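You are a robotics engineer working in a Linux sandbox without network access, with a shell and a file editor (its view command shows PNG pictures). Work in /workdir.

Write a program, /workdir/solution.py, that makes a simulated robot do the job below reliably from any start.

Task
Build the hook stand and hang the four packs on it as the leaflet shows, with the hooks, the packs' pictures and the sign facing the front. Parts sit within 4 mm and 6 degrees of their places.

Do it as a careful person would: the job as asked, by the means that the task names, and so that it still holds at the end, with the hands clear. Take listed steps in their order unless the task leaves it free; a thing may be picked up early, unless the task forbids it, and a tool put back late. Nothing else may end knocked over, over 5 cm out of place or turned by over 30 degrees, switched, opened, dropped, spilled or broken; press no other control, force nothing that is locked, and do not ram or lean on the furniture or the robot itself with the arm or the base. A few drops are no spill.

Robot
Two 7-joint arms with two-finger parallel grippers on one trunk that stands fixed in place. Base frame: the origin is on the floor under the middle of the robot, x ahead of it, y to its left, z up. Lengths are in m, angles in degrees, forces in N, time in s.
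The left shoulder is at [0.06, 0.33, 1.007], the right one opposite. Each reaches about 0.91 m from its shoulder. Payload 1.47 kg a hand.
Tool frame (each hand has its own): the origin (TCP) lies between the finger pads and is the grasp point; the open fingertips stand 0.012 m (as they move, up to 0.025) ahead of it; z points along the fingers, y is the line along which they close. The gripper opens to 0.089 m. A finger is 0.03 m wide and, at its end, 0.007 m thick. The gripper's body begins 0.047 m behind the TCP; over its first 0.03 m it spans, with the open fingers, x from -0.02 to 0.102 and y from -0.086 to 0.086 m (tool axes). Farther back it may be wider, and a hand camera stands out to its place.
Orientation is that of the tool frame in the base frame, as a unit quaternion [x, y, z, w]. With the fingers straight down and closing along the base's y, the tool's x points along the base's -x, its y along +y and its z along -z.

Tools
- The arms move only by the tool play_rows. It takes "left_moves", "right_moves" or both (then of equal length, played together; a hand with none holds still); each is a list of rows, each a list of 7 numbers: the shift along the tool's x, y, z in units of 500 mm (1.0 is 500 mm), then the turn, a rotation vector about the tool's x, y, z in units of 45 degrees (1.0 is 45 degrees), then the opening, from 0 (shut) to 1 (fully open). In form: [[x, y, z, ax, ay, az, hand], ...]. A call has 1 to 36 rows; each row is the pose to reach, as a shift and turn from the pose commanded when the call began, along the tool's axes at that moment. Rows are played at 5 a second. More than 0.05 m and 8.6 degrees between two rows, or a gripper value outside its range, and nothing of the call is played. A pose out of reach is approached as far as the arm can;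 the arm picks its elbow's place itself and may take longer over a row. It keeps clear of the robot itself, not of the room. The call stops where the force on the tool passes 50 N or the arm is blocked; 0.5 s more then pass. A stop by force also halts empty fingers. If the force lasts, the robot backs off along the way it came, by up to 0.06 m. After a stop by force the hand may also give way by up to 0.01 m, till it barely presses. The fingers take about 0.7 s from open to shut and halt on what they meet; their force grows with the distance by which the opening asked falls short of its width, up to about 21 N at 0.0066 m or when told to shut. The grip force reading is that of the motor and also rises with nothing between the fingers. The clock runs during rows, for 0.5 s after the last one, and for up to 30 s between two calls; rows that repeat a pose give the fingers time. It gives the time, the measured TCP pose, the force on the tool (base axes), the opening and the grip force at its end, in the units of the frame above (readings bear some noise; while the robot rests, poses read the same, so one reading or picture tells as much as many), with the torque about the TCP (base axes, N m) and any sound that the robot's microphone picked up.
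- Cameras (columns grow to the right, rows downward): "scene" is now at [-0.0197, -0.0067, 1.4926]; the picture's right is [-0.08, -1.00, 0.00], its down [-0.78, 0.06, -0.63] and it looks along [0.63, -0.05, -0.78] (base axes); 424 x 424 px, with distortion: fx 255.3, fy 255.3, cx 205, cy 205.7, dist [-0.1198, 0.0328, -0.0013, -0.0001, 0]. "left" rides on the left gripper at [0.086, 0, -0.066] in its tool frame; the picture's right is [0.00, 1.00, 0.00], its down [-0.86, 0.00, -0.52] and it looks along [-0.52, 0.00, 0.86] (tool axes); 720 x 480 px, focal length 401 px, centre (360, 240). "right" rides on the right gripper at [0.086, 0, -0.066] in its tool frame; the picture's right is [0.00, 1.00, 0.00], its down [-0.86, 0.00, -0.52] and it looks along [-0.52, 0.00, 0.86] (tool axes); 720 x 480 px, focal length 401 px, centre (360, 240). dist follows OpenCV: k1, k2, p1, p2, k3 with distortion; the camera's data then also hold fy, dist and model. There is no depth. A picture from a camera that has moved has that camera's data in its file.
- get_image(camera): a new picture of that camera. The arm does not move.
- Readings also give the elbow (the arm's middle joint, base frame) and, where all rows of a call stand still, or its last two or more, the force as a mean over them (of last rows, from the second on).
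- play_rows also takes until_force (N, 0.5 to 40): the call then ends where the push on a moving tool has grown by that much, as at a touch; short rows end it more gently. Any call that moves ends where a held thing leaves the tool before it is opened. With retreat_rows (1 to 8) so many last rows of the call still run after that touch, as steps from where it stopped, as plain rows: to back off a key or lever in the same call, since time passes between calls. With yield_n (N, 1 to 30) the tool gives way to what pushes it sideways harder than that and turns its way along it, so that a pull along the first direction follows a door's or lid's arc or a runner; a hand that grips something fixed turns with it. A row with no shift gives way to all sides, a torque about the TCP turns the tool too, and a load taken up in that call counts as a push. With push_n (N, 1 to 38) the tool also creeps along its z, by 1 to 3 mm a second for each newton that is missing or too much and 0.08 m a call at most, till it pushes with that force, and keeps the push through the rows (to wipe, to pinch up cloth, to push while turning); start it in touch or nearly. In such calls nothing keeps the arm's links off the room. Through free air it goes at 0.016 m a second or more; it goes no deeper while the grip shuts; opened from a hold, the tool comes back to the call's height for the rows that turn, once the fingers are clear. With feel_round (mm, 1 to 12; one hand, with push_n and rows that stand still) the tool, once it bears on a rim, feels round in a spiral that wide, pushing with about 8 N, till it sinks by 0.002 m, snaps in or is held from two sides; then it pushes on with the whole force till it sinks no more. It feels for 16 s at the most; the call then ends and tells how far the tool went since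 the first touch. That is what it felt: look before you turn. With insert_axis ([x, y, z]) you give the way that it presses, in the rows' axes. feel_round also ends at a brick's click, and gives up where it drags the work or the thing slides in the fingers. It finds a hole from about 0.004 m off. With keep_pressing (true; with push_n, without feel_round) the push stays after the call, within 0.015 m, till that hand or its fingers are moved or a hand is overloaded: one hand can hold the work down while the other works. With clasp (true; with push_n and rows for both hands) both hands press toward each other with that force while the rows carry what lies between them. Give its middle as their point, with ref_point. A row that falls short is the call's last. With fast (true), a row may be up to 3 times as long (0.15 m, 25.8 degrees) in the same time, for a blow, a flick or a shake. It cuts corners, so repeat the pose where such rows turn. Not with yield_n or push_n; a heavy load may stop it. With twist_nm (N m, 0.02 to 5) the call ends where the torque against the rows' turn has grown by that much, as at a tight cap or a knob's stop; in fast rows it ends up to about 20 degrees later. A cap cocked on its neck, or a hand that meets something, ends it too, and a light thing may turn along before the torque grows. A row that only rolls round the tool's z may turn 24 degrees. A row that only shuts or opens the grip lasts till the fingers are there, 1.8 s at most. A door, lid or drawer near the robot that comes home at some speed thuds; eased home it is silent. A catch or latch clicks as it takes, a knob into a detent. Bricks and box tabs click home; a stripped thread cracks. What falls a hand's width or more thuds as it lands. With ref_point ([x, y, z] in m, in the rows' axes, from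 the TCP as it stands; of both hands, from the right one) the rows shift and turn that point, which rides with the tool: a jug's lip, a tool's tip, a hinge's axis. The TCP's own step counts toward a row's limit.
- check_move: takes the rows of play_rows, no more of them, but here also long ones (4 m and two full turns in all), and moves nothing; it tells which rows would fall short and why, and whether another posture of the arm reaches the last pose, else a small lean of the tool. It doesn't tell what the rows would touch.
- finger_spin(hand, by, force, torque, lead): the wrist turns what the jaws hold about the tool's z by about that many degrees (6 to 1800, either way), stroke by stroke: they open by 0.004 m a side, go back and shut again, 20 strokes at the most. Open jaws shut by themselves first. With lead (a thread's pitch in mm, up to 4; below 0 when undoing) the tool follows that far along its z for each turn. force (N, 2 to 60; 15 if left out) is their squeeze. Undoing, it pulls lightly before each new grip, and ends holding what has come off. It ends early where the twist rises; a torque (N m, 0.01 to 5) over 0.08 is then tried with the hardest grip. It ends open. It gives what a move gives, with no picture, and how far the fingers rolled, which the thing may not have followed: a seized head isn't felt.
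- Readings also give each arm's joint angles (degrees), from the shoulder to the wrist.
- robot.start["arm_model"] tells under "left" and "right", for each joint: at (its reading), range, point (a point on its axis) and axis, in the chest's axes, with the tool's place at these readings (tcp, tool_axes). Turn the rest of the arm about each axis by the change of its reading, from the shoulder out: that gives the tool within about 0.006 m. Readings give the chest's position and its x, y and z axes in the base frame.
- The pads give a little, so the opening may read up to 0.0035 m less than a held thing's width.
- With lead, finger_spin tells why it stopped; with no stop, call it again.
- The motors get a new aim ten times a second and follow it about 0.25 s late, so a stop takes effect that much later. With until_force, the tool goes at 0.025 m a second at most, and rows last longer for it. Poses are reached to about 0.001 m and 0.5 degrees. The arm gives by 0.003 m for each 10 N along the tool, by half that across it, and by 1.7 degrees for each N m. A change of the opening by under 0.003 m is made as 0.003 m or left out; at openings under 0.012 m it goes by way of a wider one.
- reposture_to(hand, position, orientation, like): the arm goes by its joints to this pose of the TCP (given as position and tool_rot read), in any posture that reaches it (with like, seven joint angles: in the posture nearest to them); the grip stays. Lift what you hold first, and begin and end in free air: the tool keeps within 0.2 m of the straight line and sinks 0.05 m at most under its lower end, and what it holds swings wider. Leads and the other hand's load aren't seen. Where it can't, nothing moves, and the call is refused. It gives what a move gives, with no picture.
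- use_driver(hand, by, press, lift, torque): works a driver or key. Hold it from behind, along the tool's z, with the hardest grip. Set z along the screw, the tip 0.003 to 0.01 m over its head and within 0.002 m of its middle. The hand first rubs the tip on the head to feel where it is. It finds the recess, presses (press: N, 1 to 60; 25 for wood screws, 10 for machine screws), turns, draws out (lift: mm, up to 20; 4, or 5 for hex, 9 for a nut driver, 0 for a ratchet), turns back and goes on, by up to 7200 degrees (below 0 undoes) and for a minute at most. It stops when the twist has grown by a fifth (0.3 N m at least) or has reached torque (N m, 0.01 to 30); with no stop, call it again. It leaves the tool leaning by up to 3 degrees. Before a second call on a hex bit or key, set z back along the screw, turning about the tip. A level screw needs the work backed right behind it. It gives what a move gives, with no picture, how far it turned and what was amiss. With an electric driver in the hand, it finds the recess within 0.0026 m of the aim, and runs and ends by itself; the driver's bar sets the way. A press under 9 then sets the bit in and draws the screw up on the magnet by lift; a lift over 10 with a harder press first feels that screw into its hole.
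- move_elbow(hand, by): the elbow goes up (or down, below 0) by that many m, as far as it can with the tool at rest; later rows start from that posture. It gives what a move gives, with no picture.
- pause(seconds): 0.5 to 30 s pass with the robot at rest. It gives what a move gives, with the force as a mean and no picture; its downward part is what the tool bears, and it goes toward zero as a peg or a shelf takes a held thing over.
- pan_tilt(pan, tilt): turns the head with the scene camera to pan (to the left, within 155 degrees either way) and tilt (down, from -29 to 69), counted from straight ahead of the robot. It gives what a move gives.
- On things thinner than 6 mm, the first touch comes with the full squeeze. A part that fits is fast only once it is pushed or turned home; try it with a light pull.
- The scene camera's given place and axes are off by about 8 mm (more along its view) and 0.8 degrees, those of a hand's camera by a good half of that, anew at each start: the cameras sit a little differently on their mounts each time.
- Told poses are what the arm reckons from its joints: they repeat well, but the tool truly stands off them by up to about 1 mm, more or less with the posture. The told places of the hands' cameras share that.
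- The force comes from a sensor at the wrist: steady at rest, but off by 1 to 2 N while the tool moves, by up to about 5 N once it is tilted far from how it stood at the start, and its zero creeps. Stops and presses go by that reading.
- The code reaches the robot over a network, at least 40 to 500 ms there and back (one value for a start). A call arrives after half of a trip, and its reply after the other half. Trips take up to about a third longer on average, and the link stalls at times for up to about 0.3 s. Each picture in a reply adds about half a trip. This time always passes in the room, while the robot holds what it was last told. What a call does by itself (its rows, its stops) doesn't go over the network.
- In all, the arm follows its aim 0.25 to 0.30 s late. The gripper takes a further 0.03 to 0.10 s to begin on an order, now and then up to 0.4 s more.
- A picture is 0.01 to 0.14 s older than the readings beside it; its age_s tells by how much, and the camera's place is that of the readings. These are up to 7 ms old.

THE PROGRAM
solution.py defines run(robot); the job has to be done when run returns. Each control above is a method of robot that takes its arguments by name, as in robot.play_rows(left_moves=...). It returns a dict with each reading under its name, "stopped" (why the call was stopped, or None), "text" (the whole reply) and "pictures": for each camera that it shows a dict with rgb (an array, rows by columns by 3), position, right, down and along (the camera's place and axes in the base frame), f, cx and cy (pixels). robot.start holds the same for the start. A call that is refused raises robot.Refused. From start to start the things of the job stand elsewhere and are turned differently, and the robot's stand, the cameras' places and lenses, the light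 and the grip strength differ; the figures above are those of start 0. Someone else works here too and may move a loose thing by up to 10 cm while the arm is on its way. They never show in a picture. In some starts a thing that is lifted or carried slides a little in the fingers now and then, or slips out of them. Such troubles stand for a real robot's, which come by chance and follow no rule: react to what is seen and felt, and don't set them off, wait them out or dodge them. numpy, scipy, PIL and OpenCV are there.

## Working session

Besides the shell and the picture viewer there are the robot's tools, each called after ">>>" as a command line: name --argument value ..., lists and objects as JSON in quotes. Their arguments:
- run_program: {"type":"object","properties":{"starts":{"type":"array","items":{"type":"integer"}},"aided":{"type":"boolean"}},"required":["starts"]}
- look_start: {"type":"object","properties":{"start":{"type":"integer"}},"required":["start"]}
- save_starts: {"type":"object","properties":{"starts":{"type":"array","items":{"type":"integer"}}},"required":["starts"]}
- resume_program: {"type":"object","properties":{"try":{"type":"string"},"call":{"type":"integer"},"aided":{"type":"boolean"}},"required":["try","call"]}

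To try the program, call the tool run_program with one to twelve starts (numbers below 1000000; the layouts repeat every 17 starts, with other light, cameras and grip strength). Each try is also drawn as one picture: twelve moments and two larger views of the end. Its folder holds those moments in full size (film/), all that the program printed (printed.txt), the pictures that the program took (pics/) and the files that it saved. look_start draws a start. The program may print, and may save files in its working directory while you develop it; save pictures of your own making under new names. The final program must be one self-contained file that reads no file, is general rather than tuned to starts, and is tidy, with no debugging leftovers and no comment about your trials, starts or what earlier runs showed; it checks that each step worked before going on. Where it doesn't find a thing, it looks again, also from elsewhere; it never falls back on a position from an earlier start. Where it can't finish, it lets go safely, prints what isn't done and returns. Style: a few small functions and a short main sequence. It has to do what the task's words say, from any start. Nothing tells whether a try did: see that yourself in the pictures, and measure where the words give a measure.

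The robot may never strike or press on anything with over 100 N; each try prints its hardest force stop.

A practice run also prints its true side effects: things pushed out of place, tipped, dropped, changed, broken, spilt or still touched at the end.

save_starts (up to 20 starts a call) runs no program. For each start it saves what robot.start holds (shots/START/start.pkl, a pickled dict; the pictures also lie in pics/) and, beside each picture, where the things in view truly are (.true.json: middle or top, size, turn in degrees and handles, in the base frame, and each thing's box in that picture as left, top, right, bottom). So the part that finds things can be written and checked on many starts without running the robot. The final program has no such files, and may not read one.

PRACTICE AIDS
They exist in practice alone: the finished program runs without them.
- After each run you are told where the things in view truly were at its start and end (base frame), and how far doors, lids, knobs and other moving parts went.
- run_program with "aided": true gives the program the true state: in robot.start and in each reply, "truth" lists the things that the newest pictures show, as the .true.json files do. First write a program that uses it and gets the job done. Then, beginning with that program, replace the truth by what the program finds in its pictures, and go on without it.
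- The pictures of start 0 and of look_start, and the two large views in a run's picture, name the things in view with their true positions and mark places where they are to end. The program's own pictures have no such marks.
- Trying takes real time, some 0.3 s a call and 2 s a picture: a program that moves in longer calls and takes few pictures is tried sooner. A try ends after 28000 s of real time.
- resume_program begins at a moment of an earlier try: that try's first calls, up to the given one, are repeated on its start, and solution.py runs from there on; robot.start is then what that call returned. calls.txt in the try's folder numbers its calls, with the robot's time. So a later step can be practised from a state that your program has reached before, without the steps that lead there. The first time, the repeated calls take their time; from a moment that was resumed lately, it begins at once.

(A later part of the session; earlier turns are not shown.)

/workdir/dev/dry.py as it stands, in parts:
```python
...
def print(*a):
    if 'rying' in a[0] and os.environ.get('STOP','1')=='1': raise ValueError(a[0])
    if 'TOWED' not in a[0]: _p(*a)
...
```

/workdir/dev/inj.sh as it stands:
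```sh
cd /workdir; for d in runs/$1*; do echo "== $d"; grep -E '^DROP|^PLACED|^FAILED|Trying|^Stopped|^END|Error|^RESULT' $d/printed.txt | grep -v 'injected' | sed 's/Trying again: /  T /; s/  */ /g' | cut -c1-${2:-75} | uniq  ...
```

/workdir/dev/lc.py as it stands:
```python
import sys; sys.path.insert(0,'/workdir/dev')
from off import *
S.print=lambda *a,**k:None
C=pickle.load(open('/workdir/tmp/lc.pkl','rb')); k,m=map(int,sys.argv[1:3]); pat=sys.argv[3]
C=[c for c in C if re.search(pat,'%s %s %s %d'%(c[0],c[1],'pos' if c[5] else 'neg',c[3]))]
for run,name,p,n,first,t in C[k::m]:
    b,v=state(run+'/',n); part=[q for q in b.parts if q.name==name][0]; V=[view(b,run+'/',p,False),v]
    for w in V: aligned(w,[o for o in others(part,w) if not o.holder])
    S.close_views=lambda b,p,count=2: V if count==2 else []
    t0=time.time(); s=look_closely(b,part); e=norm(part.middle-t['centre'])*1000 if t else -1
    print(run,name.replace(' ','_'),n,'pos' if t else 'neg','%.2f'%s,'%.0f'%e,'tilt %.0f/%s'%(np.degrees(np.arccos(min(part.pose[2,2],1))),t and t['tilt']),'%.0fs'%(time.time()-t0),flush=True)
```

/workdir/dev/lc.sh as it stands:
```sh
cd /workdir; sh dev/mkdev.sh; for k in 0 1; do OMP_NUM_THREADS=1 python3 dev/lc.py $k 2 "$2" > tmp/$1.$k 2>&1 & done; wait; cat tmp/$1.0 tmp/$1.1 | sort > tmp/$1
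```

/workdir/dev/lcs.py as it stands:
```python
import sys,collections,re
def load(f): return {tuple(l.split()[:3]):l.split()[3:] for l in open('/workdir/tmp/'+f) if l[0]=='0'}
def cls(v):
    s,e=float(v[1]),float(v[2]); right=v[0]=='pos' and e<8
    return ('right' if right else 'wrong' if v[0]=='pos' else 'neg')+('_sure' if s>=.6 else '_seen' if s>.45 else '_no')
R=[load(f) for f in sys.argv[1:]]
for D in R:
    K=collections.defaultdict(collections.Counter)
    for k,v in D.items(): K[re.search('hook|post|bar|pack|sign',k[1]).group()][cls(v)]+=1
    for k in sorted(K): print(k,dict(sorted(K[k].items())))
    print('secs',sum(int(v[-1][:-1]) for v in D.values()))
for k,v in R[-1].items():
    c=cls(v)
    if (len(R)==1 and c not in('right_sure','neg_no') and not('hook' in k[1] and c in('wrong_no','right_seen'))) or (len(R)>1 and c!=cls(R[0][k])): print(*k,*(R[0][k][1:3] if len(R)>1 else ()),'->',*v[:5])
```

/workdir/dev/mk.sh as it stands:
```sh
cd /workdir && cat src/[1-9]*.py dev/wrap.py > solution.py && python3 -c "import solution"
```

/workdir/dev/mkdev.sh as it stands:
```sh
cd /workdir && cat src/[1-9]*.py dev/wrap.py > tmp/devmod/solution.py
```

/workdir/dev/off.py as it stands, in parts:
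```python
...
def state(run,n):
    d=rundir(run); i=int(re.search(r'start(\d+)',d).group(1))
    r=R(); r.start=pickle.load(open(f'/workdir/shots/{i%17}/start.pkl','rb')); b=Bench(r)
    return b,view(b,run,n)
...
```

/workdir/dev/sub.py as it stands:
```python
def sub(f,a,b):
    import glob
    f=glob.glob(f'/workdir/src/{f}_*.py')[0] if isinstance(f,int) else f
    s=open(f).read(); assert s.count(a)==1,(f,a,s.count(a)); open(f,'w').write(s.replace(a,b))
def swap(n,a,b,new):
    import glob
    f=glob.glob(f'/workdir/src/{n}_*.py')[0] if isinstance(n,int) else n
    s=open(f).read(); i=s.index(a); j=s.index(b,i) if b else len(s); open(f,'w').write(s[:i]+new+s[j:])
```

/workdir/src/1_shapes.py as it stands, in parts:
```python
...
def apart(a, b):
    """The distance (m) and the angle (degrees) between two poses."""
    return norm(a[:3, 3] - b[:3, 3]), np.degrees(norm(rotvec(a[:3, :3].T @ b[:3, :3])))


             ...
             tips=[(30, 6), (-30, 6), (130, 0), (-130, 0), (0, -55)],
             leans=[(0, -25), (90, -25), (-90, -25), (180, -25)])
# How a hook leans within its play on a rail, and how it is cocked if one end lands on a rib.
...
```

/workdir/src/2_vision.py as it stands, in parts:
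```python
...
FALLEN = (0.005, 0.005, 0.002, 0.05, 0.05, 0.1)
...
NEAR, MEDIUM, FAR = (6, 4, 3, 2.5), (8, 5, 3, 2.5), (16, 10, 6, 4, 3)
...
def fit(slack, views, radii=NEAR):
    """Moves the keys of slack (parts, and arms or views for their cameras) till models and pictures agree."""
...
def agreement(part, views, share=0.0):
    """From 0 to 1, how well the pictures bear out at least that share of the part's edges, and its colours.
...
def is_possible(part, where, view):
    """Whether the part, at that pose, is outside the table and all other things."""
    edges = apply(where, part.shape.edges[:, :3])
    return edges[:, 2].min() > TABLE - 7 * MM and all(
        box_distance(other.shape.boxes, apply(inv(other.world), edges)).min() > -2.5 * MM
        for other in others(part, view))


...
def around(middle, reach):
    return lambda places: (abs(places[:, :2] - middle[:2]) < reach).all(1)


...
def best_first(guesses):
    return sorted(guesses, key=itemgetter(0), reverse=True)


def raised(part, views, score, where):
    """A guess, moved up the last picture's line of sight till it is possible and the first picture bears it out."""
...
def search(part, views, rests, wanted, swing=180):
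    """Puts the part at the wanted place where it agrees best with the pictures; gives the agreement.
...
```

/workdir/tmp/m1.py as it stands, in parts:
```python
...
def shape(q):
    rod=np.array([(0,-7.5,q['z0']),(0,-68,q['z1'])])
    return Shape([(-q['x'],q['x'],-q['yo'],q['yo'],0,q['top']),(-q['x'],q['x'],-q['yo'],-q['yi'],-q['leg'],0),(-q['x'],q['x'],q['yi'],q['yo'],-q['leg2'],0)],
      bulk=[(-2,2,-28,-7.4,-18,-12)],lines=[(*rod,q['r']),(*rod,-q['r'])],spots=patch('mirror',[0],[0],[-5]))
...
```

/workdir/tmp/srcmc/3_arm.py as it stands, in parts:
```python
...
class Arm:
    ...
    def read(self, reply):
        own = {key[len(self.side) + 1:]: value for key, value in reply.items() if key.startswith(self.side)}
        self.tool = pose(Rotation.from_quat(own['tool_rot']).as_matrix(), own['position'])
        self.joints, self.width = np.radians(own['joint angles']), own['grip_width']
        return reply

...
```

View /workdir/tmp/a.png

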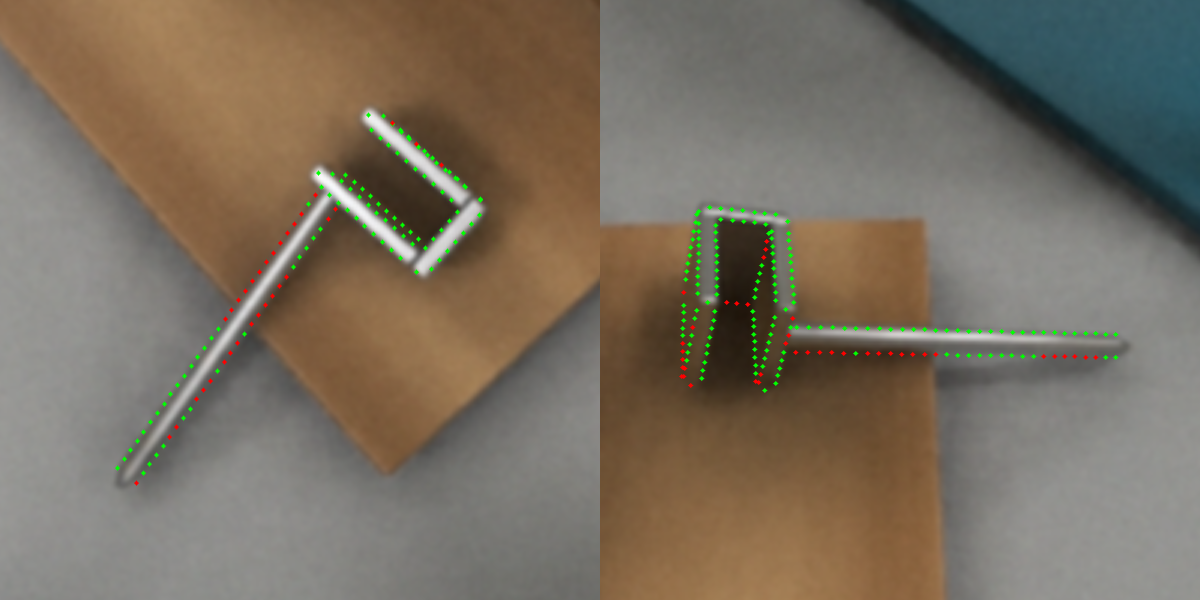

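```bash
cd /workdir && cat >> tmp/t.py <<'EOF'
        W=V[::-1]
        H=best_first([raised(part,W,*g) for g in G[:40]])
        for k,(s,w) in enumerate(H):
            if apart(w,true)[1]<25:
                part.pose=w; fit({part:FALLEN},W,MEDIUM)
                print(k,round(s,2),np.round(apart(w,true),3).tolist(),'->',np.round(apart(part.pose,true),4).tolist(),round(agreement(part,W,.66),2),is_possible(part,part.pose,v))
        print(search(part,W,part.shape.lies,around(near, 0.03 + part.shape.size / 2)),apart(part.pose,true))
        b,v=state(run+'/',n); part=[q for q in b.parts if q.name==name][0]; print('state',part.middle,near)
EOF
OMP_NUM_THREADS=1 timeout 300 python3 tmp/t.py
```

```text
[(np.float64(0.7863501483679525), 90, 12, 306, True), (np.float64(0.7810650887573964), 90, 12, 312, True), (np.float64(0.7705882352941177), 90, 18, 306, True), (np.float64(0.6580645161290323), 90, 12, 300, True)]
0.7807807807807807 [-1.   0.3  0. ] 0.004852946071694175
[(2, np.float64(0.9), [0.012, 9.25]), (7, np.float64(0.86), [0.012, 11.166]), (31, np.float64(0.76), [0.018, 11.166]), (36, np.float64(0.75), [0.013, 16.128]), (62, np.float64(0.68), [0.018, 9.25])] 0.908326299097747 0.732904771634066
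0 0.79 [0.005, 9.25] -> [0.005, 7.6917] 0.64 False
5 0.67 [0.005, 11.166] -> [0.0033, 6.6863] 0.55 False
7 0.64 [0.008, 16.128] -> [0.0064, 12.0096] 0.54 False
27 0.53 [0.012, 11.166] -> [0.0127, 9.9411] 0.39 False
0.4612546125461255 (np.float64(0.017742323636937535), np.float64(90.80496125252063))
state [0.6 0.2 0.8] [0.6 0.2 0.8]
[(np.float64(0.7413333333333333), 90, 18, 300, True), (np.float64(0.7380952380952381), 90, 12, 306, True), (np.float64(0.7313829787234043), 90, 18, 306, True), (np.float64(0.6976127320954907), 90, 12, 300, True)]
0.7659574468085106 [-1.   0.3 -0. ] 0.005239430263971112
[(0, np.float64(0.89), [0.017, 17.143]), (3, np.float64(0.83), [0.018, 10.332]), (22, np.float64(0.74), [0.018, 10.332]), (44, np.float64(0.71), [0.019, 11.541]), (69, np.float64(0.66), [0.014, 11.541])] 0.8850498379295072 0.7136443141330032
0 0.74 [0.003, 10.332] -> [0.0041, 8.0529] 0.52 False
5 0.67 [0.006, 17.143] -> [0.0038, 6.8916] 0.6 False
35 0.33 [0.017, 10.332] -> [0.0155, 9.0931] 0.25 False
0.5206896551724138 (np.float64(0.014014075234752323), np.float64(93.40682949356069))
state [0.6 0.2 0.8] [0.6 0.2 0.8]
```

```bash
cd /workdir && cat > tmp/e.py <<'EOF'
exec(open('dev/sub.py').read())
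sub(1, "leans=[(0, -25), (90, -25), (-90, -25), (180, -25)])", "leans=[(0, -25), (90, -25), (-90, -25), (180, -25), (90, 16), (-90, 16)])")
EOF
python3 tmp/e.py; timeout 560 sh dev/lc.sh lcC 'hook'; grep hook tmp/lcB > tmp/lcBh; python3 dev/lcs.py lcBh lcC
```

```text
hook {'neg_no': 38, 'neg_sure': 1, 'right_no': 1, 'right_seen': 4, 'right_sure': 67, 'wrong_no': 5, 'wrong_seen': 2}
secs 338
hook {'neg_no': 38, 'neg_sure': 1, 'right_seen': 4, 'right_sure': 68, 'wrong_no': 5, 'wrong_seen': 2}
secs 357
040_start14 hook_2 330 -0.17 2 -> pos 0.61 3 tilt 87/90
```

```bash
cd /workdir && echo "sign" > tmp/inject.txt && sh dev/mk.sh && cat dev/inject.py >> solution.py && python3 -c "import solution"
```

```text
(no output)
```

>>> run_program --starts '[1,4,6,8,11,15]' --aided true

```text
start 1: the program ran to its end; ended at 1257 s after 662 calls; force stops 0; side effects: none; picture: runs/051_start1/film.png
truly, at the start (base frame, m): stand base middle [0.672, 0.102, 0.765], turned -67.0 degrees; stand post middle [0.629, 0.533, 0.853], turned -68.0 degrees; stand post middle [0.663, 0.45, 0.853], turned -68.0 degrees; cross bar middle [0.516, 0.104, 0.753], turned -94.0 degrees; display hook middle [0.522, 0.519, 0.78], turned -68.0 degrees; display hook middle [0.54, 0.474, 0.78], turned -68.0 degrees; display hook middle [0.558, 0.43, 0.78], turned -68.0 degrees; display hook middle [0.576, 0.385, 0.78], turned -68.0 degrees; hair tie pack middle [0.527, -0.164, 0.788], turned -85.0 degrees; dental floss pack middle [0.744, -0.161, 0.788], turned -128.0 degrees; plaster pack middle [0.627, -0.137, 0.788], turned 34.0 degrees; lip balm pack middle [0.644, -0.292, 0.788], turned -47.0 degrees; offer sign middle [0.457, 0.033, 0.769], turned 91.0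 degrees; parts board middle [0.591, 0.469, 0.765], turned -68.0 degrees
truly, at the end (base frame, m): stand base middle [0.621, 0.151, 0.765], turned -54.0 degrees; stand post middle [0.565, 0.277, 0.849], turned -54.0 degrees; stand post middle [0.725, 0.059, 0.849], turned -54.0 degrees; cross bar middle [0.644, 0.168, 0.921], turned -54.0 degrees; display hook middle [0.678, 0.071, 0.919], turned -54.0 degrees; display hook middle [0.639, 0.123, 0.919], turned -54.0 degrees; display hook middle [0.56, 0.23, 0.919], turned -54.0 degrees; hair tie pack middle [0.556, 0.225, 0.874], turned -53.0 degrees; dental floss pack middle [0.597, 0.181, 0.875], turned 3.0 degrees; plaster pack middle [0.648, 0.129, 0.874], turned -85.0 degrees; lip balm pack middle [0.674, 0.067, 0.874], turned -53.0 degrees; offer sign middle [0.595, 0.08, 0.842], turned -96.0 degrees

start 4: the program ran to its end; ended at 1012 s after 552 calls; force stops 0; side effects: none; picture: runs/051_start4/film.png
truly, at the start (base frame, m): stand base middle [0.754, -0.1, 0.765], turned 105.0 degrees; stand post middle [0.572, 0.316, 0.853], turned -90.0 degrees; stand post middle [0.573, 0.226, 0.853], turned -90.0 degrees; cross bar middle [0.544, -0.12, 0.753], turned -78.0 degrees; display hook middle [0.467, 0.342, 0.78], turned -90.0 degrees; display hook middle [0.467, 0.294, 0.78], turned -90.0 degrees; display hook middle [0.467, 0.246, 0.78], turned -90.0 degrees; display hook middle [0.468, 0.198, 0.78], turned -90.0 degrees; hair tie pack middle [0.594, -0.38, 0.788], turned 106.0 degrees; dental floss pack middle [0.613, -0.27, 0.788], turned -97.0 degrees; plaster pack middle [0.543, -0.332, 0.788], turned -69.0 degrees; lip balm pack middle [0.736, -0.363, 0.788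], turned -69.0 degrees; offer sign middle [0.379, -0.015, 0.769], turned -94.0 degrees; parts board middle [0.513, 0.27, 0.765], turned -90.0 degrees
truly, at the end (base frame, m): stand base middle [0.532, -0.073, 0.765], turned 74.0 degrees; stand post middle [0.466, -0.194, 0.849], turned -106.0 degrees; stand post middle [0.542, 0.065, 0.849], turned -106.0 degrees; cross bar middle [0.505, -0.065, 0.921], turned -106.0 degrees; display hook middle [0.562, 0.021, 0.919], turned 74.0 degrees; display hook middle [0.543, -0.042, 0.919], turned 74.0 degrees; display hook middle [0.525, -0.106, 0.919], turned 74.0 degrees; display hook middle [0.506, -0.169, 0.919], turned 74.0 degrees; hair tie pack middle [0.509, -0.17, 0.874], turned 73.0 degrees; dental floss pack middle [0.535, -0.11, 0.874], turned 74.0 degrees; plaster pack middle [0.548, -0.044, 0.874], turned 74.0 degrees; lip balm pack middle [0.565, 0.02, 0.874], turned 74.0 degrees; offer sign middle [0.506, -0.065, 0.959], turned 74.0 degrees

start 6: the program ran to its end; ended at 363 s after 173 calls; force stops 0; side effects: none; picture: runs/051_start6/film.png
truly, at the start (base frame, m): stand base middle [0.645, -0.096, 0.765], turned 80.0 degrees; stand post middle [0.526, 0.31, 0.853], turned -64.0 degrees; stand post middle [0.565, 0.229, 0.853], turned -64.0 degrees; cross bar middle [0.511, -0.202, 0.753], turned -87.0 degrees; display hook middle [0.42, 0.289, 0.78], turned -64.0 degrees; display hook middle [0.44, 0.246, 0.78], turned -64.0 degrees; display hook middle [0.461, 0.203, 0.78], turned -64.0 degrees; display hook middle [0.482, 0.159, 0.78], turned -64.0 degrees; hair tie pack middle [0.447, -0.411, 0.788], turned -77.0 degrees; dental floss pack middle [0.589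, -0.305, 0.788], turned -130.0 degrees; plaster pack middle [0.537, -0.392, 0.788], turned 158.0 degrees; lip balm pack middle [0.678, -0.365, 0.788], turned -68.0 degrees; offer sign middle [0.394, -0.144, 0.769], turned -101.0 degrees; parts board middle [0.492, 0.244, 0.765], turned -64.0 degrees
truly, at the end (base frame, m): stand base middle [0.645, -0.096, 0.765], turned 80.0 degrees; stand post middle [0.526, 0.31, 0.853], turned -64.0 degrees; stand post middle [0.565, 0.229, 0.853], turned -64.0 degrees; cross bar middle [0.511, -0.202, 0.753], turned -87.0 degrees; display hook middle [0.42, 0.289, 0.78], turned -64.0 degrees; display hook middle [0.44, 0.246, 0.78], turned -64.0 degrees; display hook middle [0.461, 0.203, 0.78], turned -64.0 degrees; display hook middle [0.482, 0.159, 0.78], turned -64.0 degrees; hair tie pack middle [0.447, -0.411, 0.788], turned -77.0 degrees; dental floss pack middle [0.589, -0.301, 0.788], turned -132.0 degrees; plaster pack middle [0.551, -0.346, 0.781], turned 151.0 degrees; lip balm pack middle [0.678, -0.365, 0.788], turned -68.0 degrees; offer sign middle [0.516, -0.44, 0.749], turned -147.0 degrees

start 8: the program ran to its end; ended at 1061 s after 566 calls; force stops 0; side effects: none; picture: runs/051_start8/film.png
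truly, at the start (base frame, m): stand base middle [0.741, 0.127, 0.765], turned 77.0 degrees; stand post middle [0.694, 0.453, 0.853], turned -124.0 degrees; stand post middle [0.643, 0.379, 0.853], turned -124.0 degrees; cross bar middle [0.587, 0.093, 0.753], turned 101.0 degrees; display hook middle [0.622, 0.535, 0.78], turned -124.0 degrees; display hook middle [0.595, 0.495, 0.78], turned -124.0 degrees; display hook middle [0.568, 0.456, 0.78], turned -124.0 degrees; display hook middle [0.541, 0.416, 0.78], turned -124.0 degrees; hair tie pack middle [0.53, -0.18, 0.788], turned -53.0 degrees; dental floss pack middle [0.661, -0.097, 0.788], turned -97.0 degrees; plaster pack middle [0.59, -0.09, 0.788], turned -109.0 degrees; lip balm pack middle [0.703, -0.298, 0.788], turned 72.0 degrees; offer sign middle [0.505, 0.102, 0.769], turned -91.0 degrees; parts board middle [0.619, 0.45, 0.765], turned -124.0 degrees
truly, at the end (base frame, m): stand base middle [0.567, 0.125, 0.765], turned 76.0 degrees; stand post middle [0.506, 0.001, 0.849], turned -104.0 degrees; stand post middle [0.572, 0.262, 0.849], turned -104.0 degrees; cross bar middle [0.54, 0.131, 0.921], turned -104.0 degrees; display hook middle [0.593, 0.22, 0.919], turned 76.0 degrees; display hook middle [0.577, 0.155, 0.919], turned 76.0 degrees; display hook middle [0.561, 0.092, 0.919], turned 76.0 degrees; display hook middle [0.545, 0.028, 0.919], turned 76.0 degrees; hair tie pack middle [0.551, 0.026, 0.875], turned 76.0 degrees; dental floss pack middle [0.567, 0.091, 0.875], turned 76.0 degrees; plaster pack middle [0.585, 0.154, 0.875], turned 76.0 degrees; lip balm pack middle [0.599, 0.219, 0.875], turned 76.0 degrees; offer sign middle [0.54, 0.13, 0.959], turned 76.0 degrees

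start 11: the program ran to its end; ended at 603 s after 415 calls; force stops 0; side effects: none; picture: runs/051_start11/film.png
truly, at the start (base frame, m): stand base middle [0.575, -0.044, 0.765], turned -98.0 degrees; stand post middle [0.673, 0.314, 0.853], turned -90.0 degrees; stand post middle [0.674, 0.224, 0.853], turned -90.0 degrees; cross bar middle [0.444, 0.025, 0.753], turned -91.0 degrees; display hook middle [0.568, 0.341, 0.78], turned -90.0 degrees; display hook middle [0.568, 0.293, 0.78], turned -90.0 degrees; display hook middle [0.569, 0.245, 0.78], turned -90.0 degrees; display hook middle [0.569, 0.197, 0.78], turned -90.0 degrees; hair tie pack middle [0.457, -0.39, 0.788], turned -101.0 degrees; dental floss pack middle [0.572, -0.29, 0.788], turned 130.0 degrees; plaster pack middle [0.407, -0.261, 0.788], turned -135.0 degrees; lip balm pack middle [0.635, -0.297, 0.788], turned -83.0 degrees; offer sign middle [0.374, 0.022, 0.769], turned -85.0 degrees; parts board middle [0.614, 0.269, 0.765], turned -90.0 degrees
truly, at the end (base frame, m): stand base middle [0.575, -0.044, 0.765], turned -98.0 degrees; stand post middle [0.622, 0.085, 0.849], turned -97.0 degrees; stand post middle [0.587, -0.182, 0.849], turned -97.0 degrees; cross bar middle [0.603, -0.048, 0.921], turned -97.0 degrees; display hook middle [0.56, -0.142, 0.919], turned -97.0 degrees; display hook middle [0.569, -0.076, 0.919], turned -97.0 degrees; display hook middle [0.577, -0.011, 0.919], turned -97.0 degrees; display hook middle [0.586, 0.055, 0.919], turned -97.0 degrees; hair tie pack middle [0.581, 0.056, 0.874], turned -97.0 degrees; dental floss pack middle [0.571, -0.01, 0.874], turned -98.0 degrees; plaster pack middle [0.563, -0.075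, 0.874], turned -97.0 degrees; lip balm pack middle [0.555, -0.141, 0.874], turned -97.0 degrees; offer sign middle [0.602, -0.048, 0.959], turned -97.0 degrees

start 15: the program ran to its end; ended at 1294 s after 743 calls; force stops 0; side effects: none; picture: runs/051_start15/film.png
truly, at the start (base frame, m): stand base middle [0.761, 0.05, 0.765], turned 37.0 degrees; stand post middle [0.726, 0.385, 0.853], turned -87.0 degrees; stand post middle [0.73, 0.295, 0.853], turned -87.0 degrees; cross bar middle [0.541, 0.07, 0.753], turned -85.0 degrees; display hook middle [0.619, 0.407, 0.78], turned -87.0 degrees; display hook middle [0.622, 0.359, 0.78], turned -87.0 degrees; display hook middle [0.624, 0.311, 0.78], turned -87.0 degrees; display hook middle [0.626, 0.263, 0.78], turned -87.0 degrees; hair tie pack middle [0.559, -0.412, 0.788], turned 96.0 degrees; dental floss pack middle [0.727, -0.26, 0.788], turned -77.0 degrees; plaster pack middle [0.676, -0.325, 0.788], turned -82.0 degrees; lip balm pack middle [0.719, -0.409, 0.788], turned -120.0 degrees; offer sign middle [0.45, 0.093, 0.769], turned -76.0 degrees
truly, at the end (base frame, m): stand base middle [0.541, -0.066, 0.765], turned 82.0 degrees; stand post middle [0.495, -0.196, 0.849], turned -98.0 degrees; stand post middle [0.53, 0.071, 0.849], turned -98.0 degrees; cross bar middle [0.514, -0.062, 0.921], turned -98.0 degrees; display hook middle [0.557, 0.031, 0.919], turned 82.0 degrees; display hook middle [0.548, -0.035, 0.919], turned 82.0 degrees; display hook middle [0.539, -0.1, 0.919], turned 82.0 degrees; display hook middle [0.531, -0.164, 0.919], turned 82.0 degrees; hair tie pack middle [0.538, -0.165, 0.875], turned 83.0 degrees; dental floss pack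 middle [0.544, -0.1, 0.875], turned 82.0 degrees; plaster pack middle [0.556, -0.035, 0.875], turned 82.0 degrees; lip balm pack middle [0.563, 0.031, 0.875], turned 82.0 degrees; offer sign middle [0.514, -0.063, 0.959], turned 82.0 degrees
```

```bash
cd /workdir && sh dev/inj.sh 051 140 | grep -v 'PLACED [a-r]'
```

```text
== runs/051_start1
PLACED yellow pack
DROP sign 0.69 [ 586.3 119.2 1059. ]
FAILED sign the sign is not to be seen
Stopped: the green pack is not to be seen. Not done: green pack, yellow pack.
RESULT BAD post 0,-1,0/0/1 post 1,-1,0/0/0 bar 0,-1,0/0/2 hook -1,-2,-1/0/5 hook 66,-2,-1/0/5 hook 0,-2,-1/0/5 hook -1,-1,-1/0/5 pack 1,-1,-
END calls 660 real 1013 cpu 164
== runs/051_start11
PLACED yellow pack
DROP sign 0.97 [ 602.1 -48.6 1041.3]
PLACED sign
RESULT OK post 1,0,0/1/1 post 0,0,0/1/0 bar 0,-2,0/1/2 hook -1,-1,-1/1/4 hook 0,-2,-1/1/4 hook 0,-1,-1/1/4 hook 0,-2,-1/1/4 pack -1,1,-2/1/1
END calls 413 real 532 cpu 49
== runs/051_start15
DROP sign 0.12 [453.4 120.8 819.9]
T the cross bar is not where it was.
3  T no hand gets at the socket.
T the right arm was stopped (right hand): the held thing left the tool; the commanded pose is now the measured one.
PLACED yellow pack
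T the right arm was stopped (right hand): the held thing left the tool; the commanded pose is now the measured one.
PLACED sign
RESULT OK post 0,-1,0/0/1 post -1,-1,0/0/1 bar 0,-3,0/0/2 hook 1,-2,-1/0/4 hook -1,-2,-1/0/4 hook -1,-2,-1/0/4 hook -1,-3,-1/0/4 pack 0,-2,-
END calls 739 real 1049 cpu 141
== runs/051_start4
PLACED yellow pack
DROP sign 0.97 [ 500.9 -64.1 1052.7]
FAILED sign the sign is not to be seen
RESULT BAD post 0,-1,0/0/1 post 0,-1,0/0/1 bar 0,-2,0/0/2 hook 0,-2,-1/0/5 hook -1,-2,-1/0/5 hook 0,-1,-1/0/5 hook 0,-2,-1/0/5 pack -1,3,-2/
END calls 550 real 858 cpu 120
== runs/051_start6
DROP sign 0.69 [ 493.1 -440. 912.5]
Stopped: the sign is not to be seen. Not done: post 1, post 2, cross bar, hook 1, hook 2, hook 3, hook 4, red pack, yellow pack, green pack,
RESULT BAD post 441,105,4/36/0 post 171,105,4/36/0 bar -128,84,-168/13/0 hook 322,205,-140/-144/1 hook 256,205,-140/-144/1 hook 190,205,-140
END calls 171 real 360 cpu 97
== runs/051_start8
DROP sign 0.97 [603.7 704.8 861.9]
PLACED yellow pack
PLACED sign
RESULT OK post 0,-1,0/0/1 post -1,-1,0/0/1 bar -1,-2,0/0/1 hook 0,-2,-1/0/4 hook 0,-2,-1/0/4 hook -1,-2,-1/0/4 hook -1,-1,-1/0/4 pack -1,-1,
END calls 564 real 891 cpu 122
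```

View /workdir/runs/051_start1/film.png

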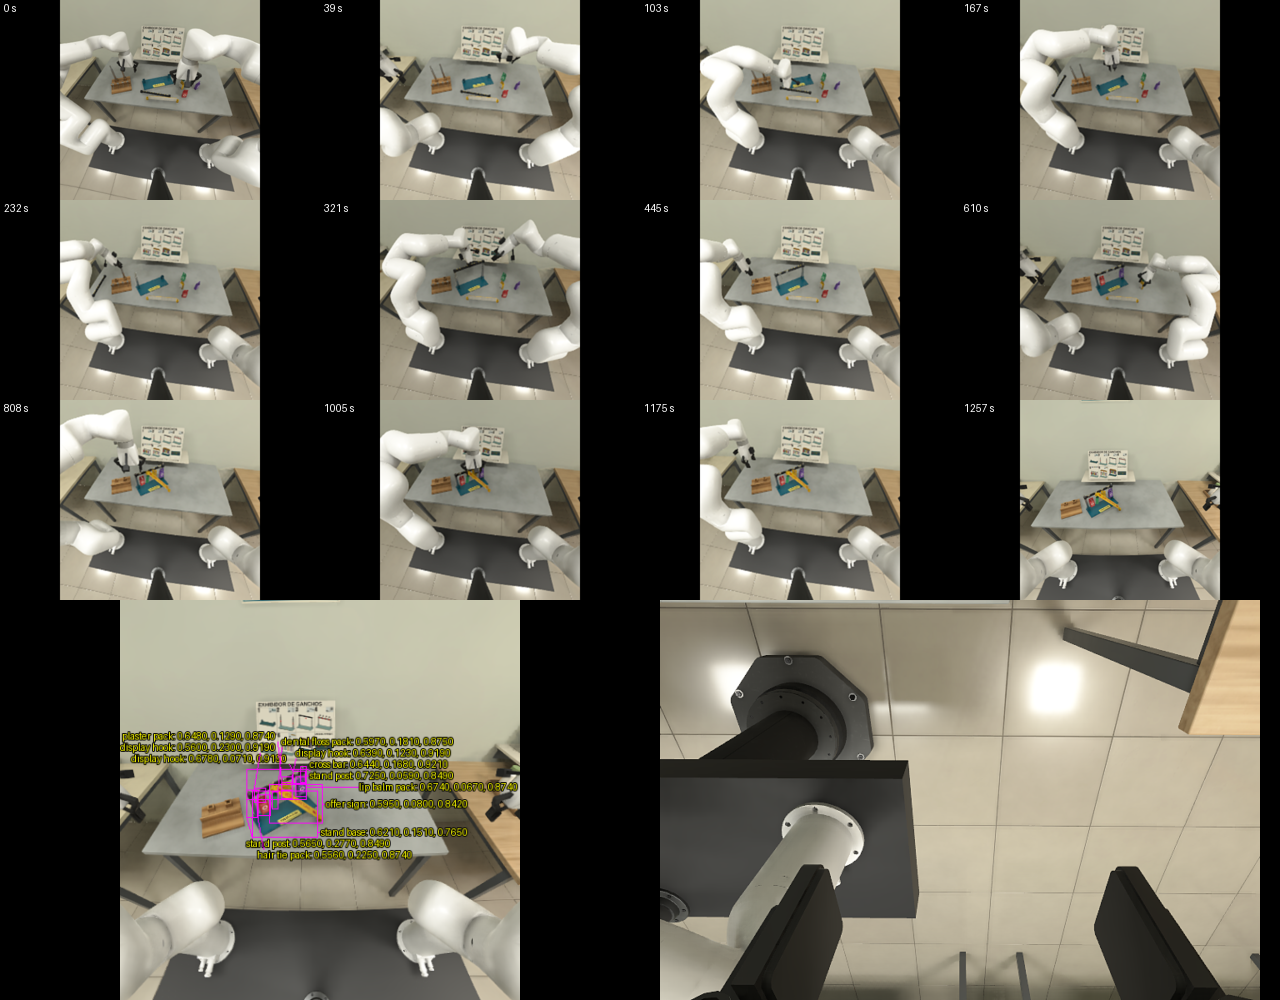

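View /workdir/runs/051_start6/film.png

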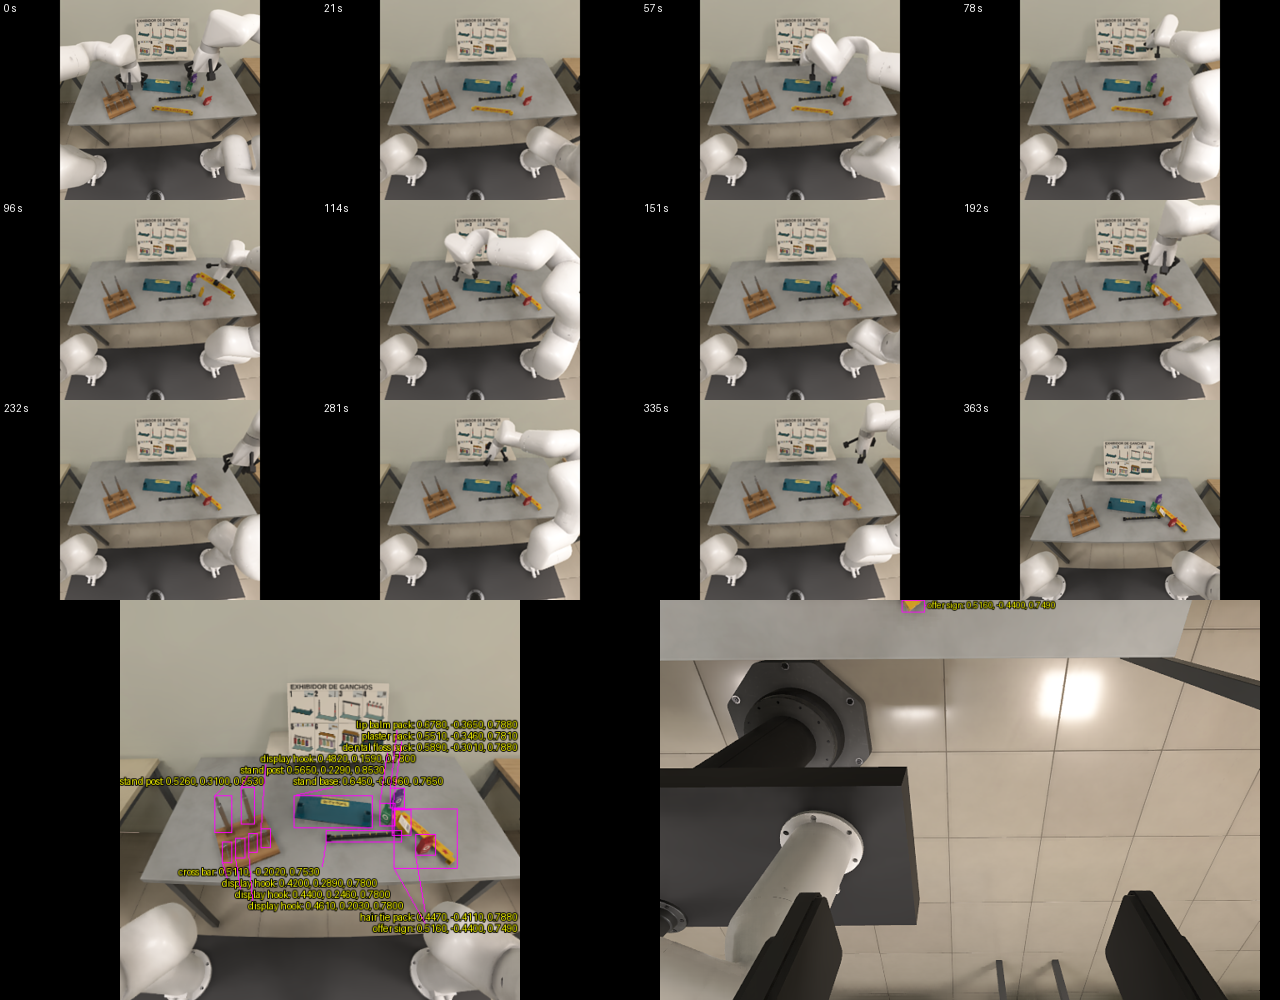

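```bash
cd /workdir && for s in 1 4 6; do echo == $s; grep -A28 '^DROP' runs/051_start$s/printed.txt | cut -c1-150; done; cat dev/wrap.py | head -70
```

```text
== 1
DROP sign 0.69 [ 586.3  119.2 1059. ]
Trying again: injected drop.
#419 LOCATE base
  v431 best base 2 0.63 [620.5 150.9 767.1] err [-0.5 -0.1  2.1] yaw 0.4 tilt 0.1/0 cpu 65
  v426 best base 2 0.13 [596.8 126.7 764.9] err [-24.2 -24.3  -0.1] yaw -14.5 tilt 0.0/0 cpu 66
  v431 fit post 1 moved [-0.3  0.2 -0.6][-0.2 -0.3 -0.1] agree 0.56 err [-0.6  0.3  0.1] yaw -0.1 tilt 0.4/0 
  v431 fit post 2 moved [-0.5  1.1 -0.9][ 0.3 -0.1 -0.4] agree 0.64 err [-1.  -0.2  1.2] yaw -0.5 tilt 0.5/1 
  v431 fit cross bar moved [-0.2  0.8 -1.2][-0.6  0.   0.5] agree 0.77 err [-0.1 -0.7  0.7] yaw 0.5 tilt 0.9/2 
  v431 fit hook 1 moved [ 0.6 -2.3  0.2][ 0.3 -0.1 -1. ] agree 0.72 err [-0.4 -0.2  2.3] yaw -0.5 tilt 2.8/5 
  v431 fit hook 2 moved [-0.9 -0.5 -0.3][ 0.4  0.1 -0.7] agree 0.68 err [-0.9  0.5  1.8] yaw -0.6 tilt 2.8/5 
  v431 fit hook 3 moved [-0.4 -0.6 -0.5][ 0.2  0.1 -0.1] agree 0.49 err [-0.6  0.7  1.7] yaw 0.1 tilt 2.8/5 
  v431 fit hook 4 moved [-1.  -0.9 -0.4][-0.   0.1  0.2] agree 0.72 err [-1.3  0.3  1.3] yaw 0.3 tilt 3.1/5 
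  v431 fit red pack moved [ 0.2 -0.  -0.6][0.5 0.2 0.5] agree 0.84 err [-0.8  0.6  1.4] yaw 0.2 tilt 0.7/0 
  v431 fit yellow pack moved [ 0. -0. -0.][-0.  0. -0.] agree 0.13 err [-14.6  -8.8   1.8] yaw 31.5 tilt 0.8/1 UNSEEN
  v431 fit green pack moved [-0.  0.  0.][0. 0. 0.] agree 0.09 err [-1.  -8.3  0.9] yaw -56.1 tilt 0.1/10 UNSEEN
  v431 fit purple pack moved [-0.  0.  0.][-0.  0. -0.] agree 0.36 err [-1.5  0.4  1.3] yaw -0.3 tilt 0.7/0 UNSEEN
  #431 located, moved [ 0.2 -1.   0.4][-0.   0.   0.2] err [-0.5 -0.1  2.1] yaw 0.4 tilt 0.1/0
#431 LOCATE sign
  v439 best sign 2 0.03 [586.6 117.8 788. ] err [ -8.4  37.8 -54. ] yaw -12.8 tilt 8.3/98 cpu 67
  v436 best sign 2 0.23 [514.8  -7.6 771.9] err [-80.2 -87.6 -70.1] yaw 147.0 tilt 102.5/98 cpu 71
  v442 best sign 1 0.24 [633.3 180.6 761.4] err [ 38.3 100.6 -80.6] yaw 35.9 tilt 90.4/98 cpu 72
  v442 best sign 1 0.24 [633.3 180.6 761.4] err [ 38.3 100.6 -80.6] yaw 35.9 tilt 90.4/98 cpu 74
  v442 best sign 1 0.24 [633.3 180.6 761.4] err [ 38.3 100.6 -80.6] yaw 35.9 tilt 90.4/98 cpu 76
  v445 best sign 1 0.26 [719.2 156.2 755.4] err [124.2  76.2 -86.6] yaw -71.7 tilt 90.4/98 cpu 80
  v445 best sign 1 0.26 [719.2 156.2 755.4] err [124.2  76.2 -86.6] yaw -71.7 tilt 90.4/98 cpu 84
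  v445 best sign 1 0.26 [719.2 156.2 755.4] err [124.2  76.2 -86.6] yaw -71.7 tilt 90.4/98 cpu 88
  v448 best sign 1 0.44 [660.   67.2 768.9] err [ 65.  -12.8 -73.1] yaw -44.9 tilt 1.2/98 cpu 91
  v463 best sign 2 0.00 [660.   67.2 768.9] err [ 65.  -12.8 -73.1] yaw -44.9 tilt 1.2/98 cpu 92
  v460 best sign 2 0.20 [561.8 116.2 760.6] err [-33.2  36.2 -81.4] yaw 15.9 tilt 92.2/98 cpu 94
== 4
DROP sign 0.97 [ 500.9  -64.1 1052.7]
Trying again: injected drop.
#453 LOCATE base
  v464 best base 2 0.78 [533.1 -73.8 766.8] err [ 1.1 -0.8  1.8] yaw -0.2 tilt 0.1/0 cpu 69
  v459 best base 2 0.80 [533.1 -73.7 766.3] err [ 1.1 -0.7  1.3] yaw -0.2 tilt 0.1/0 cpu 70
  v464 fit post 1 moved [-0.2  0.4  0. ][-0.3 -0.2 -0. ] agree 0.49 err [2.1 0.1 1.4] yaw 0.3 tilt 0.4/1 
  v464 fit post 2 moved [ 0. -0.  0.][ 0.  0. -0.] agree 0.23 err [ 1.6 -0.9  1.3] yaw -0.1 tilt 0.6/1 UNSEEN
  v464 fit cross bar moved [-1.4  1.8  0.1][-0.4  0.4 -0.3] agree 0.58 err [ 1.2 -0.5  1.4] yaw -0.3 tilt 0.5/2 
  v464 fit hook 1 moved [ 0.5 -1.   0.3][ 0.   0.2 -0.3] agree 0.63 err [ 1.1 -0.9  2.5] yaw -0.5 tilt 2.3/5 
  v464 fit hook 2 moved [ 0.5  0.6 -0.1][-0.1 -0.  -0.2] agree 0.54 err [-1.4 -0.9  0.9] yaw -0.5 tilt 1.4/5 
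  v464 fit hook 3 moved [ 1.2 -1.5  0.3][-0.  -0.1 -0.1] agree 0.63 err [ 1.2 -0.2  2.6] yaw -0.6 tilt 2.1/5 
  v464 fit hook 4 moved [ 1.7 -0.1  0.1][-0.1 -0.1  0. ] agree 0.71 err [1.3 0.8 1.7] yaw -0.2 tilt 2.4/5 
  v464 fit red pack moved [ 1.6 -0.2 -0.6][0.8 0.2 0.5] agree 0.80 err [ 1.3 -0.5  1.9] yaw 0.9 tilt 0.4/0 
  v464 fit yellow pack moved [ 0.9 -0.7  0. ][-0.1  0.1  0.2] agree 0.88 err [ 1.6 -0.7  1.9] yaw 0.1 tilt 0.3/0 
  v464 fit green pack moved [ 0.8 -0.7  1. ][-0.1  0.3  0.3] agree 0.88 err [ 0.9 -0.4  1.6] yaw -0.5 tilt 0.2/0 
  v464 fit purple pack moved [ 0.9  0.2 -0.2][0.5 0.2 0.2] agree 0.77 err [ 1.  -0.6  1.6] yaw 1.0 tilt 1.0/1 
  #464 located, moved [-1.5 -1.2 -0.6][-0. -0. -0.] err [ 1.1 -0.7  1.3] yaw -0.2 tilt 0.1/0
#464 LOCATE sign
  v472 best sign 2 0.27 [503.3 -63.2 974.1] err [-2.7  1.8 15.1] yaw -0.3 tilt 2.6/2 cpu 71
  v475 best sign 1 0.22 [554.5 163.9 804.5] err [  48.5  228.9 -154.5] yaw -1.5 tilt 1.9/2 cpu 73
  v475 best sign 1 0.22 [554.5 163.9 804.5] err [  48.5  228.9 -154.5] yaw -1.5 tilt 1.9/2 cpu 75
  v475 best sign 1 0.22 [554.5 163.9 804.5] err [  48.5  228.9 -154.5] yaw -1.5 tilt 1.9/2 cpu 77
  v478 best sign 1 0.23 [772.7 299.1 748.6] err [ 266.7  364.1 -210.4] yaw -145.7 tilt 104.3/2 cpu 81
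  v478 best sign 1 0.23 [772.7 299.1 748.6] err [ 266.7  364.1 -210.4] yaw -145.7 tilt 104.3/2 cpu 84
  v478 best sign 1 0.23 [772.7 299.1 748.6] err [ 266.7  364.1 -210.4] yaw -145.7 tilt 104.3/2 cpu 88
  v481 best sign 1 0.27 [642.  -15.8 757.7] err [ 136.    49.2 -201.3] yaw 157.4 tilt 103.2/2 cpu 91
  v484 best sign 1 0.30 [ 385.  -566.7  769.3] err [-121.  -501.7 -189.7] yaw 1.4 tilt 1.9/2 cpu 93
  v487 best sign 1 0.30 [446.  -49.4 754.7] err [ -60.    15.6 -204.3] yaw -90.1 tilt 104.9/2 cpu 94
  v490 best sign 1 0.23 [390.3 354.3 781. ] err [-115.7  419.3 -178. ] yaw -142.5 tilt 0.2/2 cpu 100
== 6
DROP sign 0.69 [ 493.1 -440.   912.5]
Trying again: injected drop.
#47 LOCATE base
  v55 best base 2 0.89 [644.8 -95.8 764.7] err [-0.2  0.2 -0.3] yaw 0.3 tilt 0.2/0 cpu 28
  #55 located, moved [-0.3 -0.1 -0.5][-0.  -0.   0.1] err [-0.2  0.2 -0.3] yaw 0.3 tilt 0.2/0
#55 LOCATE sign
  v63 best sign 2 0.06 [ 489.6 -439.7  840.8] err [-26.4   0.3  91.8] yaw 9.9 tilt 2.1/104 cpu 29
  v66 best sign 1 0.47 [ 410.1 -538.6  769.4] err [-105.9  -98.6   20.4] yaw -176.5 tilt 1.6/104 cpu 34
  v72 best sign 2 0.08 [ 414.1 -539.4  768.7] err [-101.9  -99.4   19.7] yaw -176.0 tilt 1.2/104 cpu 34
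  v69 best sign 2 0.35 [ 291.5 -590.1  753.7] err [-224.5 -150.1    4.7] yaw -178.4 tilt 104.0/104 cpu 38
  v72 best sign 2 0.35 [ 291.3 -589.9  754.3] err [-224.7 -149.9    5.3] yaw -178.6 tilt 104.0/104 cpu 38
  v72 best sign 2 0.35 [ 291.4 -589.9  754.7] err [-224.6 -149.9    5.7] yaw -178.5 tilt 104.0/104 cpu 39
  v66 best sign 1 0.39 [ 288.8 -586.1  750. ] err [-227.2 -146.1    1. ] yaw 179.4 tilt 102.4/104 cpu 43
  v78 best sign 2 0.25 [ 288.6 -585.8  749.3] err [-227.4 -145.8    0.3] yaw 179.3 tilt 103.8/104 cpu 43
  v75 best sign 2 0.09 [ 504.2 -623.1  773.6] err [ -11.8 -183.1   24.6] yaw -107.9 tilt 1.7/104 cpu 45
  v66 best sign 1 0.23 [ 334.4 -520.7  769.3] err [-181.6  -80.7   20.3] yaw 170.3 tilt 1.6/104 cpu 49
  v81 best sign 1 0.45 [ 819.1 -149.   756.8] err [303.1 291.    7.8] yaw -42.7 tilt 103.7/104 cpu 53
  v87 best sign 2 0.16 [ 817.9 -150.4  755.6] err [301.9 289.6   6.6] yaw -42.7 tilt 105.0/104 cpu 53
  v84 best sign 2 0.14 [ 655.6 -244.4  792.8] err [139.6 195.6  43.8] yaw -133.4 tilt 0.9/104 cpu 55
  v81 best sign 1 0.34 [742.2 -57.7 773.2] err [226.2 382.3  24.2] yaw 33.1 tilt 1.3/104 cpu 58
  v81 best sign 1 0.34 [742.2 -57.7 773.2] err [226.2 382.3  24.2] yaw 33.1 tilt 1.3/104 cpu 61
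  v90 best sign 1 0.18 [ 327.9 -465.9  768.8] err [-188.1  -25.9   19.8] yaw 147.6 tilt 2.7/104 cpu 64
  v93 best sign 1 0.22 [825.2 -91.2 757.6] err [309.2 348.8   8.6] yaw -54.5 tilt 90.1/104 cpu 67
  v96 best sign 1 0.23 [ 475.1 -436.   808.8] err [-40.9   4.   59.8] yaw -161.9 tilt 2.0/104 cpu 69
  v99 best sign 1 0.36 [ 620.8 -199.9  772.5] err [104.8 240.1  23.5] yaw -153.0 tilt 3.1/104 cpu 71
  v105 best sign 2 0.00 [ 620.8 -199.9  772.5] err [104.8 240.1  23.5] yaw -153.0 tilt 3.1/104 cpu 71
  v102 best sign 2 0.22 [ 675.6 -219.4  782.7] err [159.6 220.6  33.7] yaw -132.7 tilt 2.3/104 cpu 73
  v108 best sign 1 0.32 [ 372.5 -387.1  755.4] err [-143.5   52.9    6.4] yaw 100.6 tilt 103.3/104 cpu 77
  v111 best sign 1 0.40 [ 533.8 -188.8  790. ] err [ 17.8 251.2  41. ] yaw 60.2 tilt 91.1/104 cpu 79


# ======== dev logging
import pickle, sys, time, traceback
np.set_printoptions(suppress=True, linewidth=200, precision=1)
T0 = time.time(); LIMIT = [2100]; TRUTH = []; NCALL = [0]; B = []
_N = dict(base='stand base', board='parts board', cross='cross bar', sign='offer sign', red='hair tie pack', green='dental floss pack', yellow='plaster pack', purple='lip balm pack', leaflet='leaflet', post='stand post', hook='display hook')
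def terr(p):
    c = [t for t in TRUTH if t['name'] == _N.get(p.name.split()[0])]
    if not c or p.pose is None: return ''
    t = min(c, key=lambda t: norm(p.middle - t['centre'])); W = p.world; n = 360 / len(p.shape.twins)
    return 'err %s yaw %.1f tilt %.1f/%s' % ((p.middle - t['centre']) * 1000, (np.degrees(np.arctan2(W[1, 0], W[0, 0])) - t['yaw'] + n / 2) % n - n / 2, np.degrees(np.arccos(min(W[2, 2], 1))), t['tilt'])
def six(T): return '%s%s' % (T[:3, 3] * 1000, np.degrees(rotvec(T)))
def overlay(v, parts, s=2):
    im = cv2.resize(np.uint8(v.image)[..., ::-1], None, fx=s, fy=s, interpolation=cv2.INTER_CUBIC)
    for p in parts:
        if p.pose is None: continue
        for u in v.pixels(v.model_edges(p, v.parts)[0]): cv2.circle(im, tuple(int(round(a)) for a in (u + .5) * s - .5), 1, (0, 255, 0), -1)
    return im[::-1, ::-1]
class Spy:
    def __init__(s, robot): s.r = robot; s.start = dict(robot.start); s.start['pictures'] = dict(s.start.get('pictures') or {}); [s.start['pictures'].update(robot.get_image(camera=c)['pictures']) for c in ('left', 'right') if c not in s.start['pictures']]; s.Refused = robot.Refused; s.pending = None
    def flush(s):
        if s.pending:
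            v, n = s.pending; s.pending = None
            cv2.imwrite(f'ov{n:03d}.jpg', overlay(v, v.parts))
    def __getattr__(s, name):
        def call(**kw):
            s.flush()
            if time.time() - T0 > LIMIT[0]: raise TimeoutError
            try: r = getattr(s.r, name)(**kw)
            except s.Refused as e: print('  REFUSED', name, e); raise
            NCALL[0] += 1
            if name == 'get_image': TRUTH[:] = r.get('truth', []); s.picture = r
            if name in ('play_rows', 'reposture_to'):
                side = kw.get('hand') or ('left' if 'left_moves' in kw else 'right')
                opt = {k: v for k, v in kw.items() if k in ('until_force', 'push_n', 'feel_round', 'yield_n')}
                if r['stopped'] or opt or r.get('sound') or r.get('sounds'):
                    print(f'  #{NCALL[0]} {name} {side} {opt} f', np.array(r[side + '_wrist_force']), 'w %.1f' % (r[side + '_grip_width'] * 1000), 'T', np.array(r[side + '_ft_torque']) * 100, (r['stopped'] or '')[:90], {k: v for k, v in r.items() if k not in s.start and k != 'truth' and 'allow' not in k and 'stopped' not in k} or '')
            return r
        return call
_look = Arm.look
def look(self, parts):
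    v = _look(self, parts); v.n = NCALL[0]; self.robot.pending = v, v.n
    pickle.dump(dict(side=self.side, picture=self.robot.picture['pictures'][self.side], truth=list(TRUTH), width=self.width, mount=self.mount, told_mount=self.told_mount, grey=getattr(self, 'grey', None),
                     parts=[(p.name, p.pose, p.holder and p.holder.side, p.support and p.support.name) for p in parts]), open(f'v{v.n:03d}.pkl', 'wb'))
    return v
Arm.look = look
_init = Bench.__init__
def init(self, robot): _init(self, robot); B.append(self)
Bench.__init__ = init
_reach = reach_for
def reach_for(bench, arm, part, g):
    T = part.world @ g.entry
    print(f'#{NCALL[0]} PLAN', part.name, arm.side, 'w %.0f' % (g.width * 1000), 'at', g.tool[:3, 3] * 1000, 'tilt %.0f' % np.degrees(np.arcsin(T[2, 0])), 'cam', g.tool[:3, 0], 'cost %.1f' % g.cost, 'cpu %.0f' % time.process_time())
    return _reach(bench, arm, part, g)
_refit = refit
def refit(p, views, *a, **k):
    o = p.world; ok = _refit(p, views, *a, **k)
    if not views: print('  NOVIEW', p.name); return ok
    print(f'  v{views[-1].n} fit', p.name + '*' * bool(p.holder), 'moved', six(inv(o) @ p.world), 'agree %.2f' % agreement(p, views), terr(p), '' if ok else 'UNSEEN')
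    return ok
_track = track
def track(p, views, d):
    o = p.world; ok = _track(p, views, d)
    print(f'  v{views[-1].n} track', p.name + '*' * (views[0].arm is not p.holder), 'moved', six(inv(o) @ p.world), 'agree %.2f' % agreement(p, views), terr(p), '' if ok else 'UNSEEN', six(views[0].mount) if views[0].arm is not p.holder else '')
    return ok
_side_view = side_view
def side_view(*a):
    r = _side_view(*a)
    if not r: print('  NOSIDE')
```

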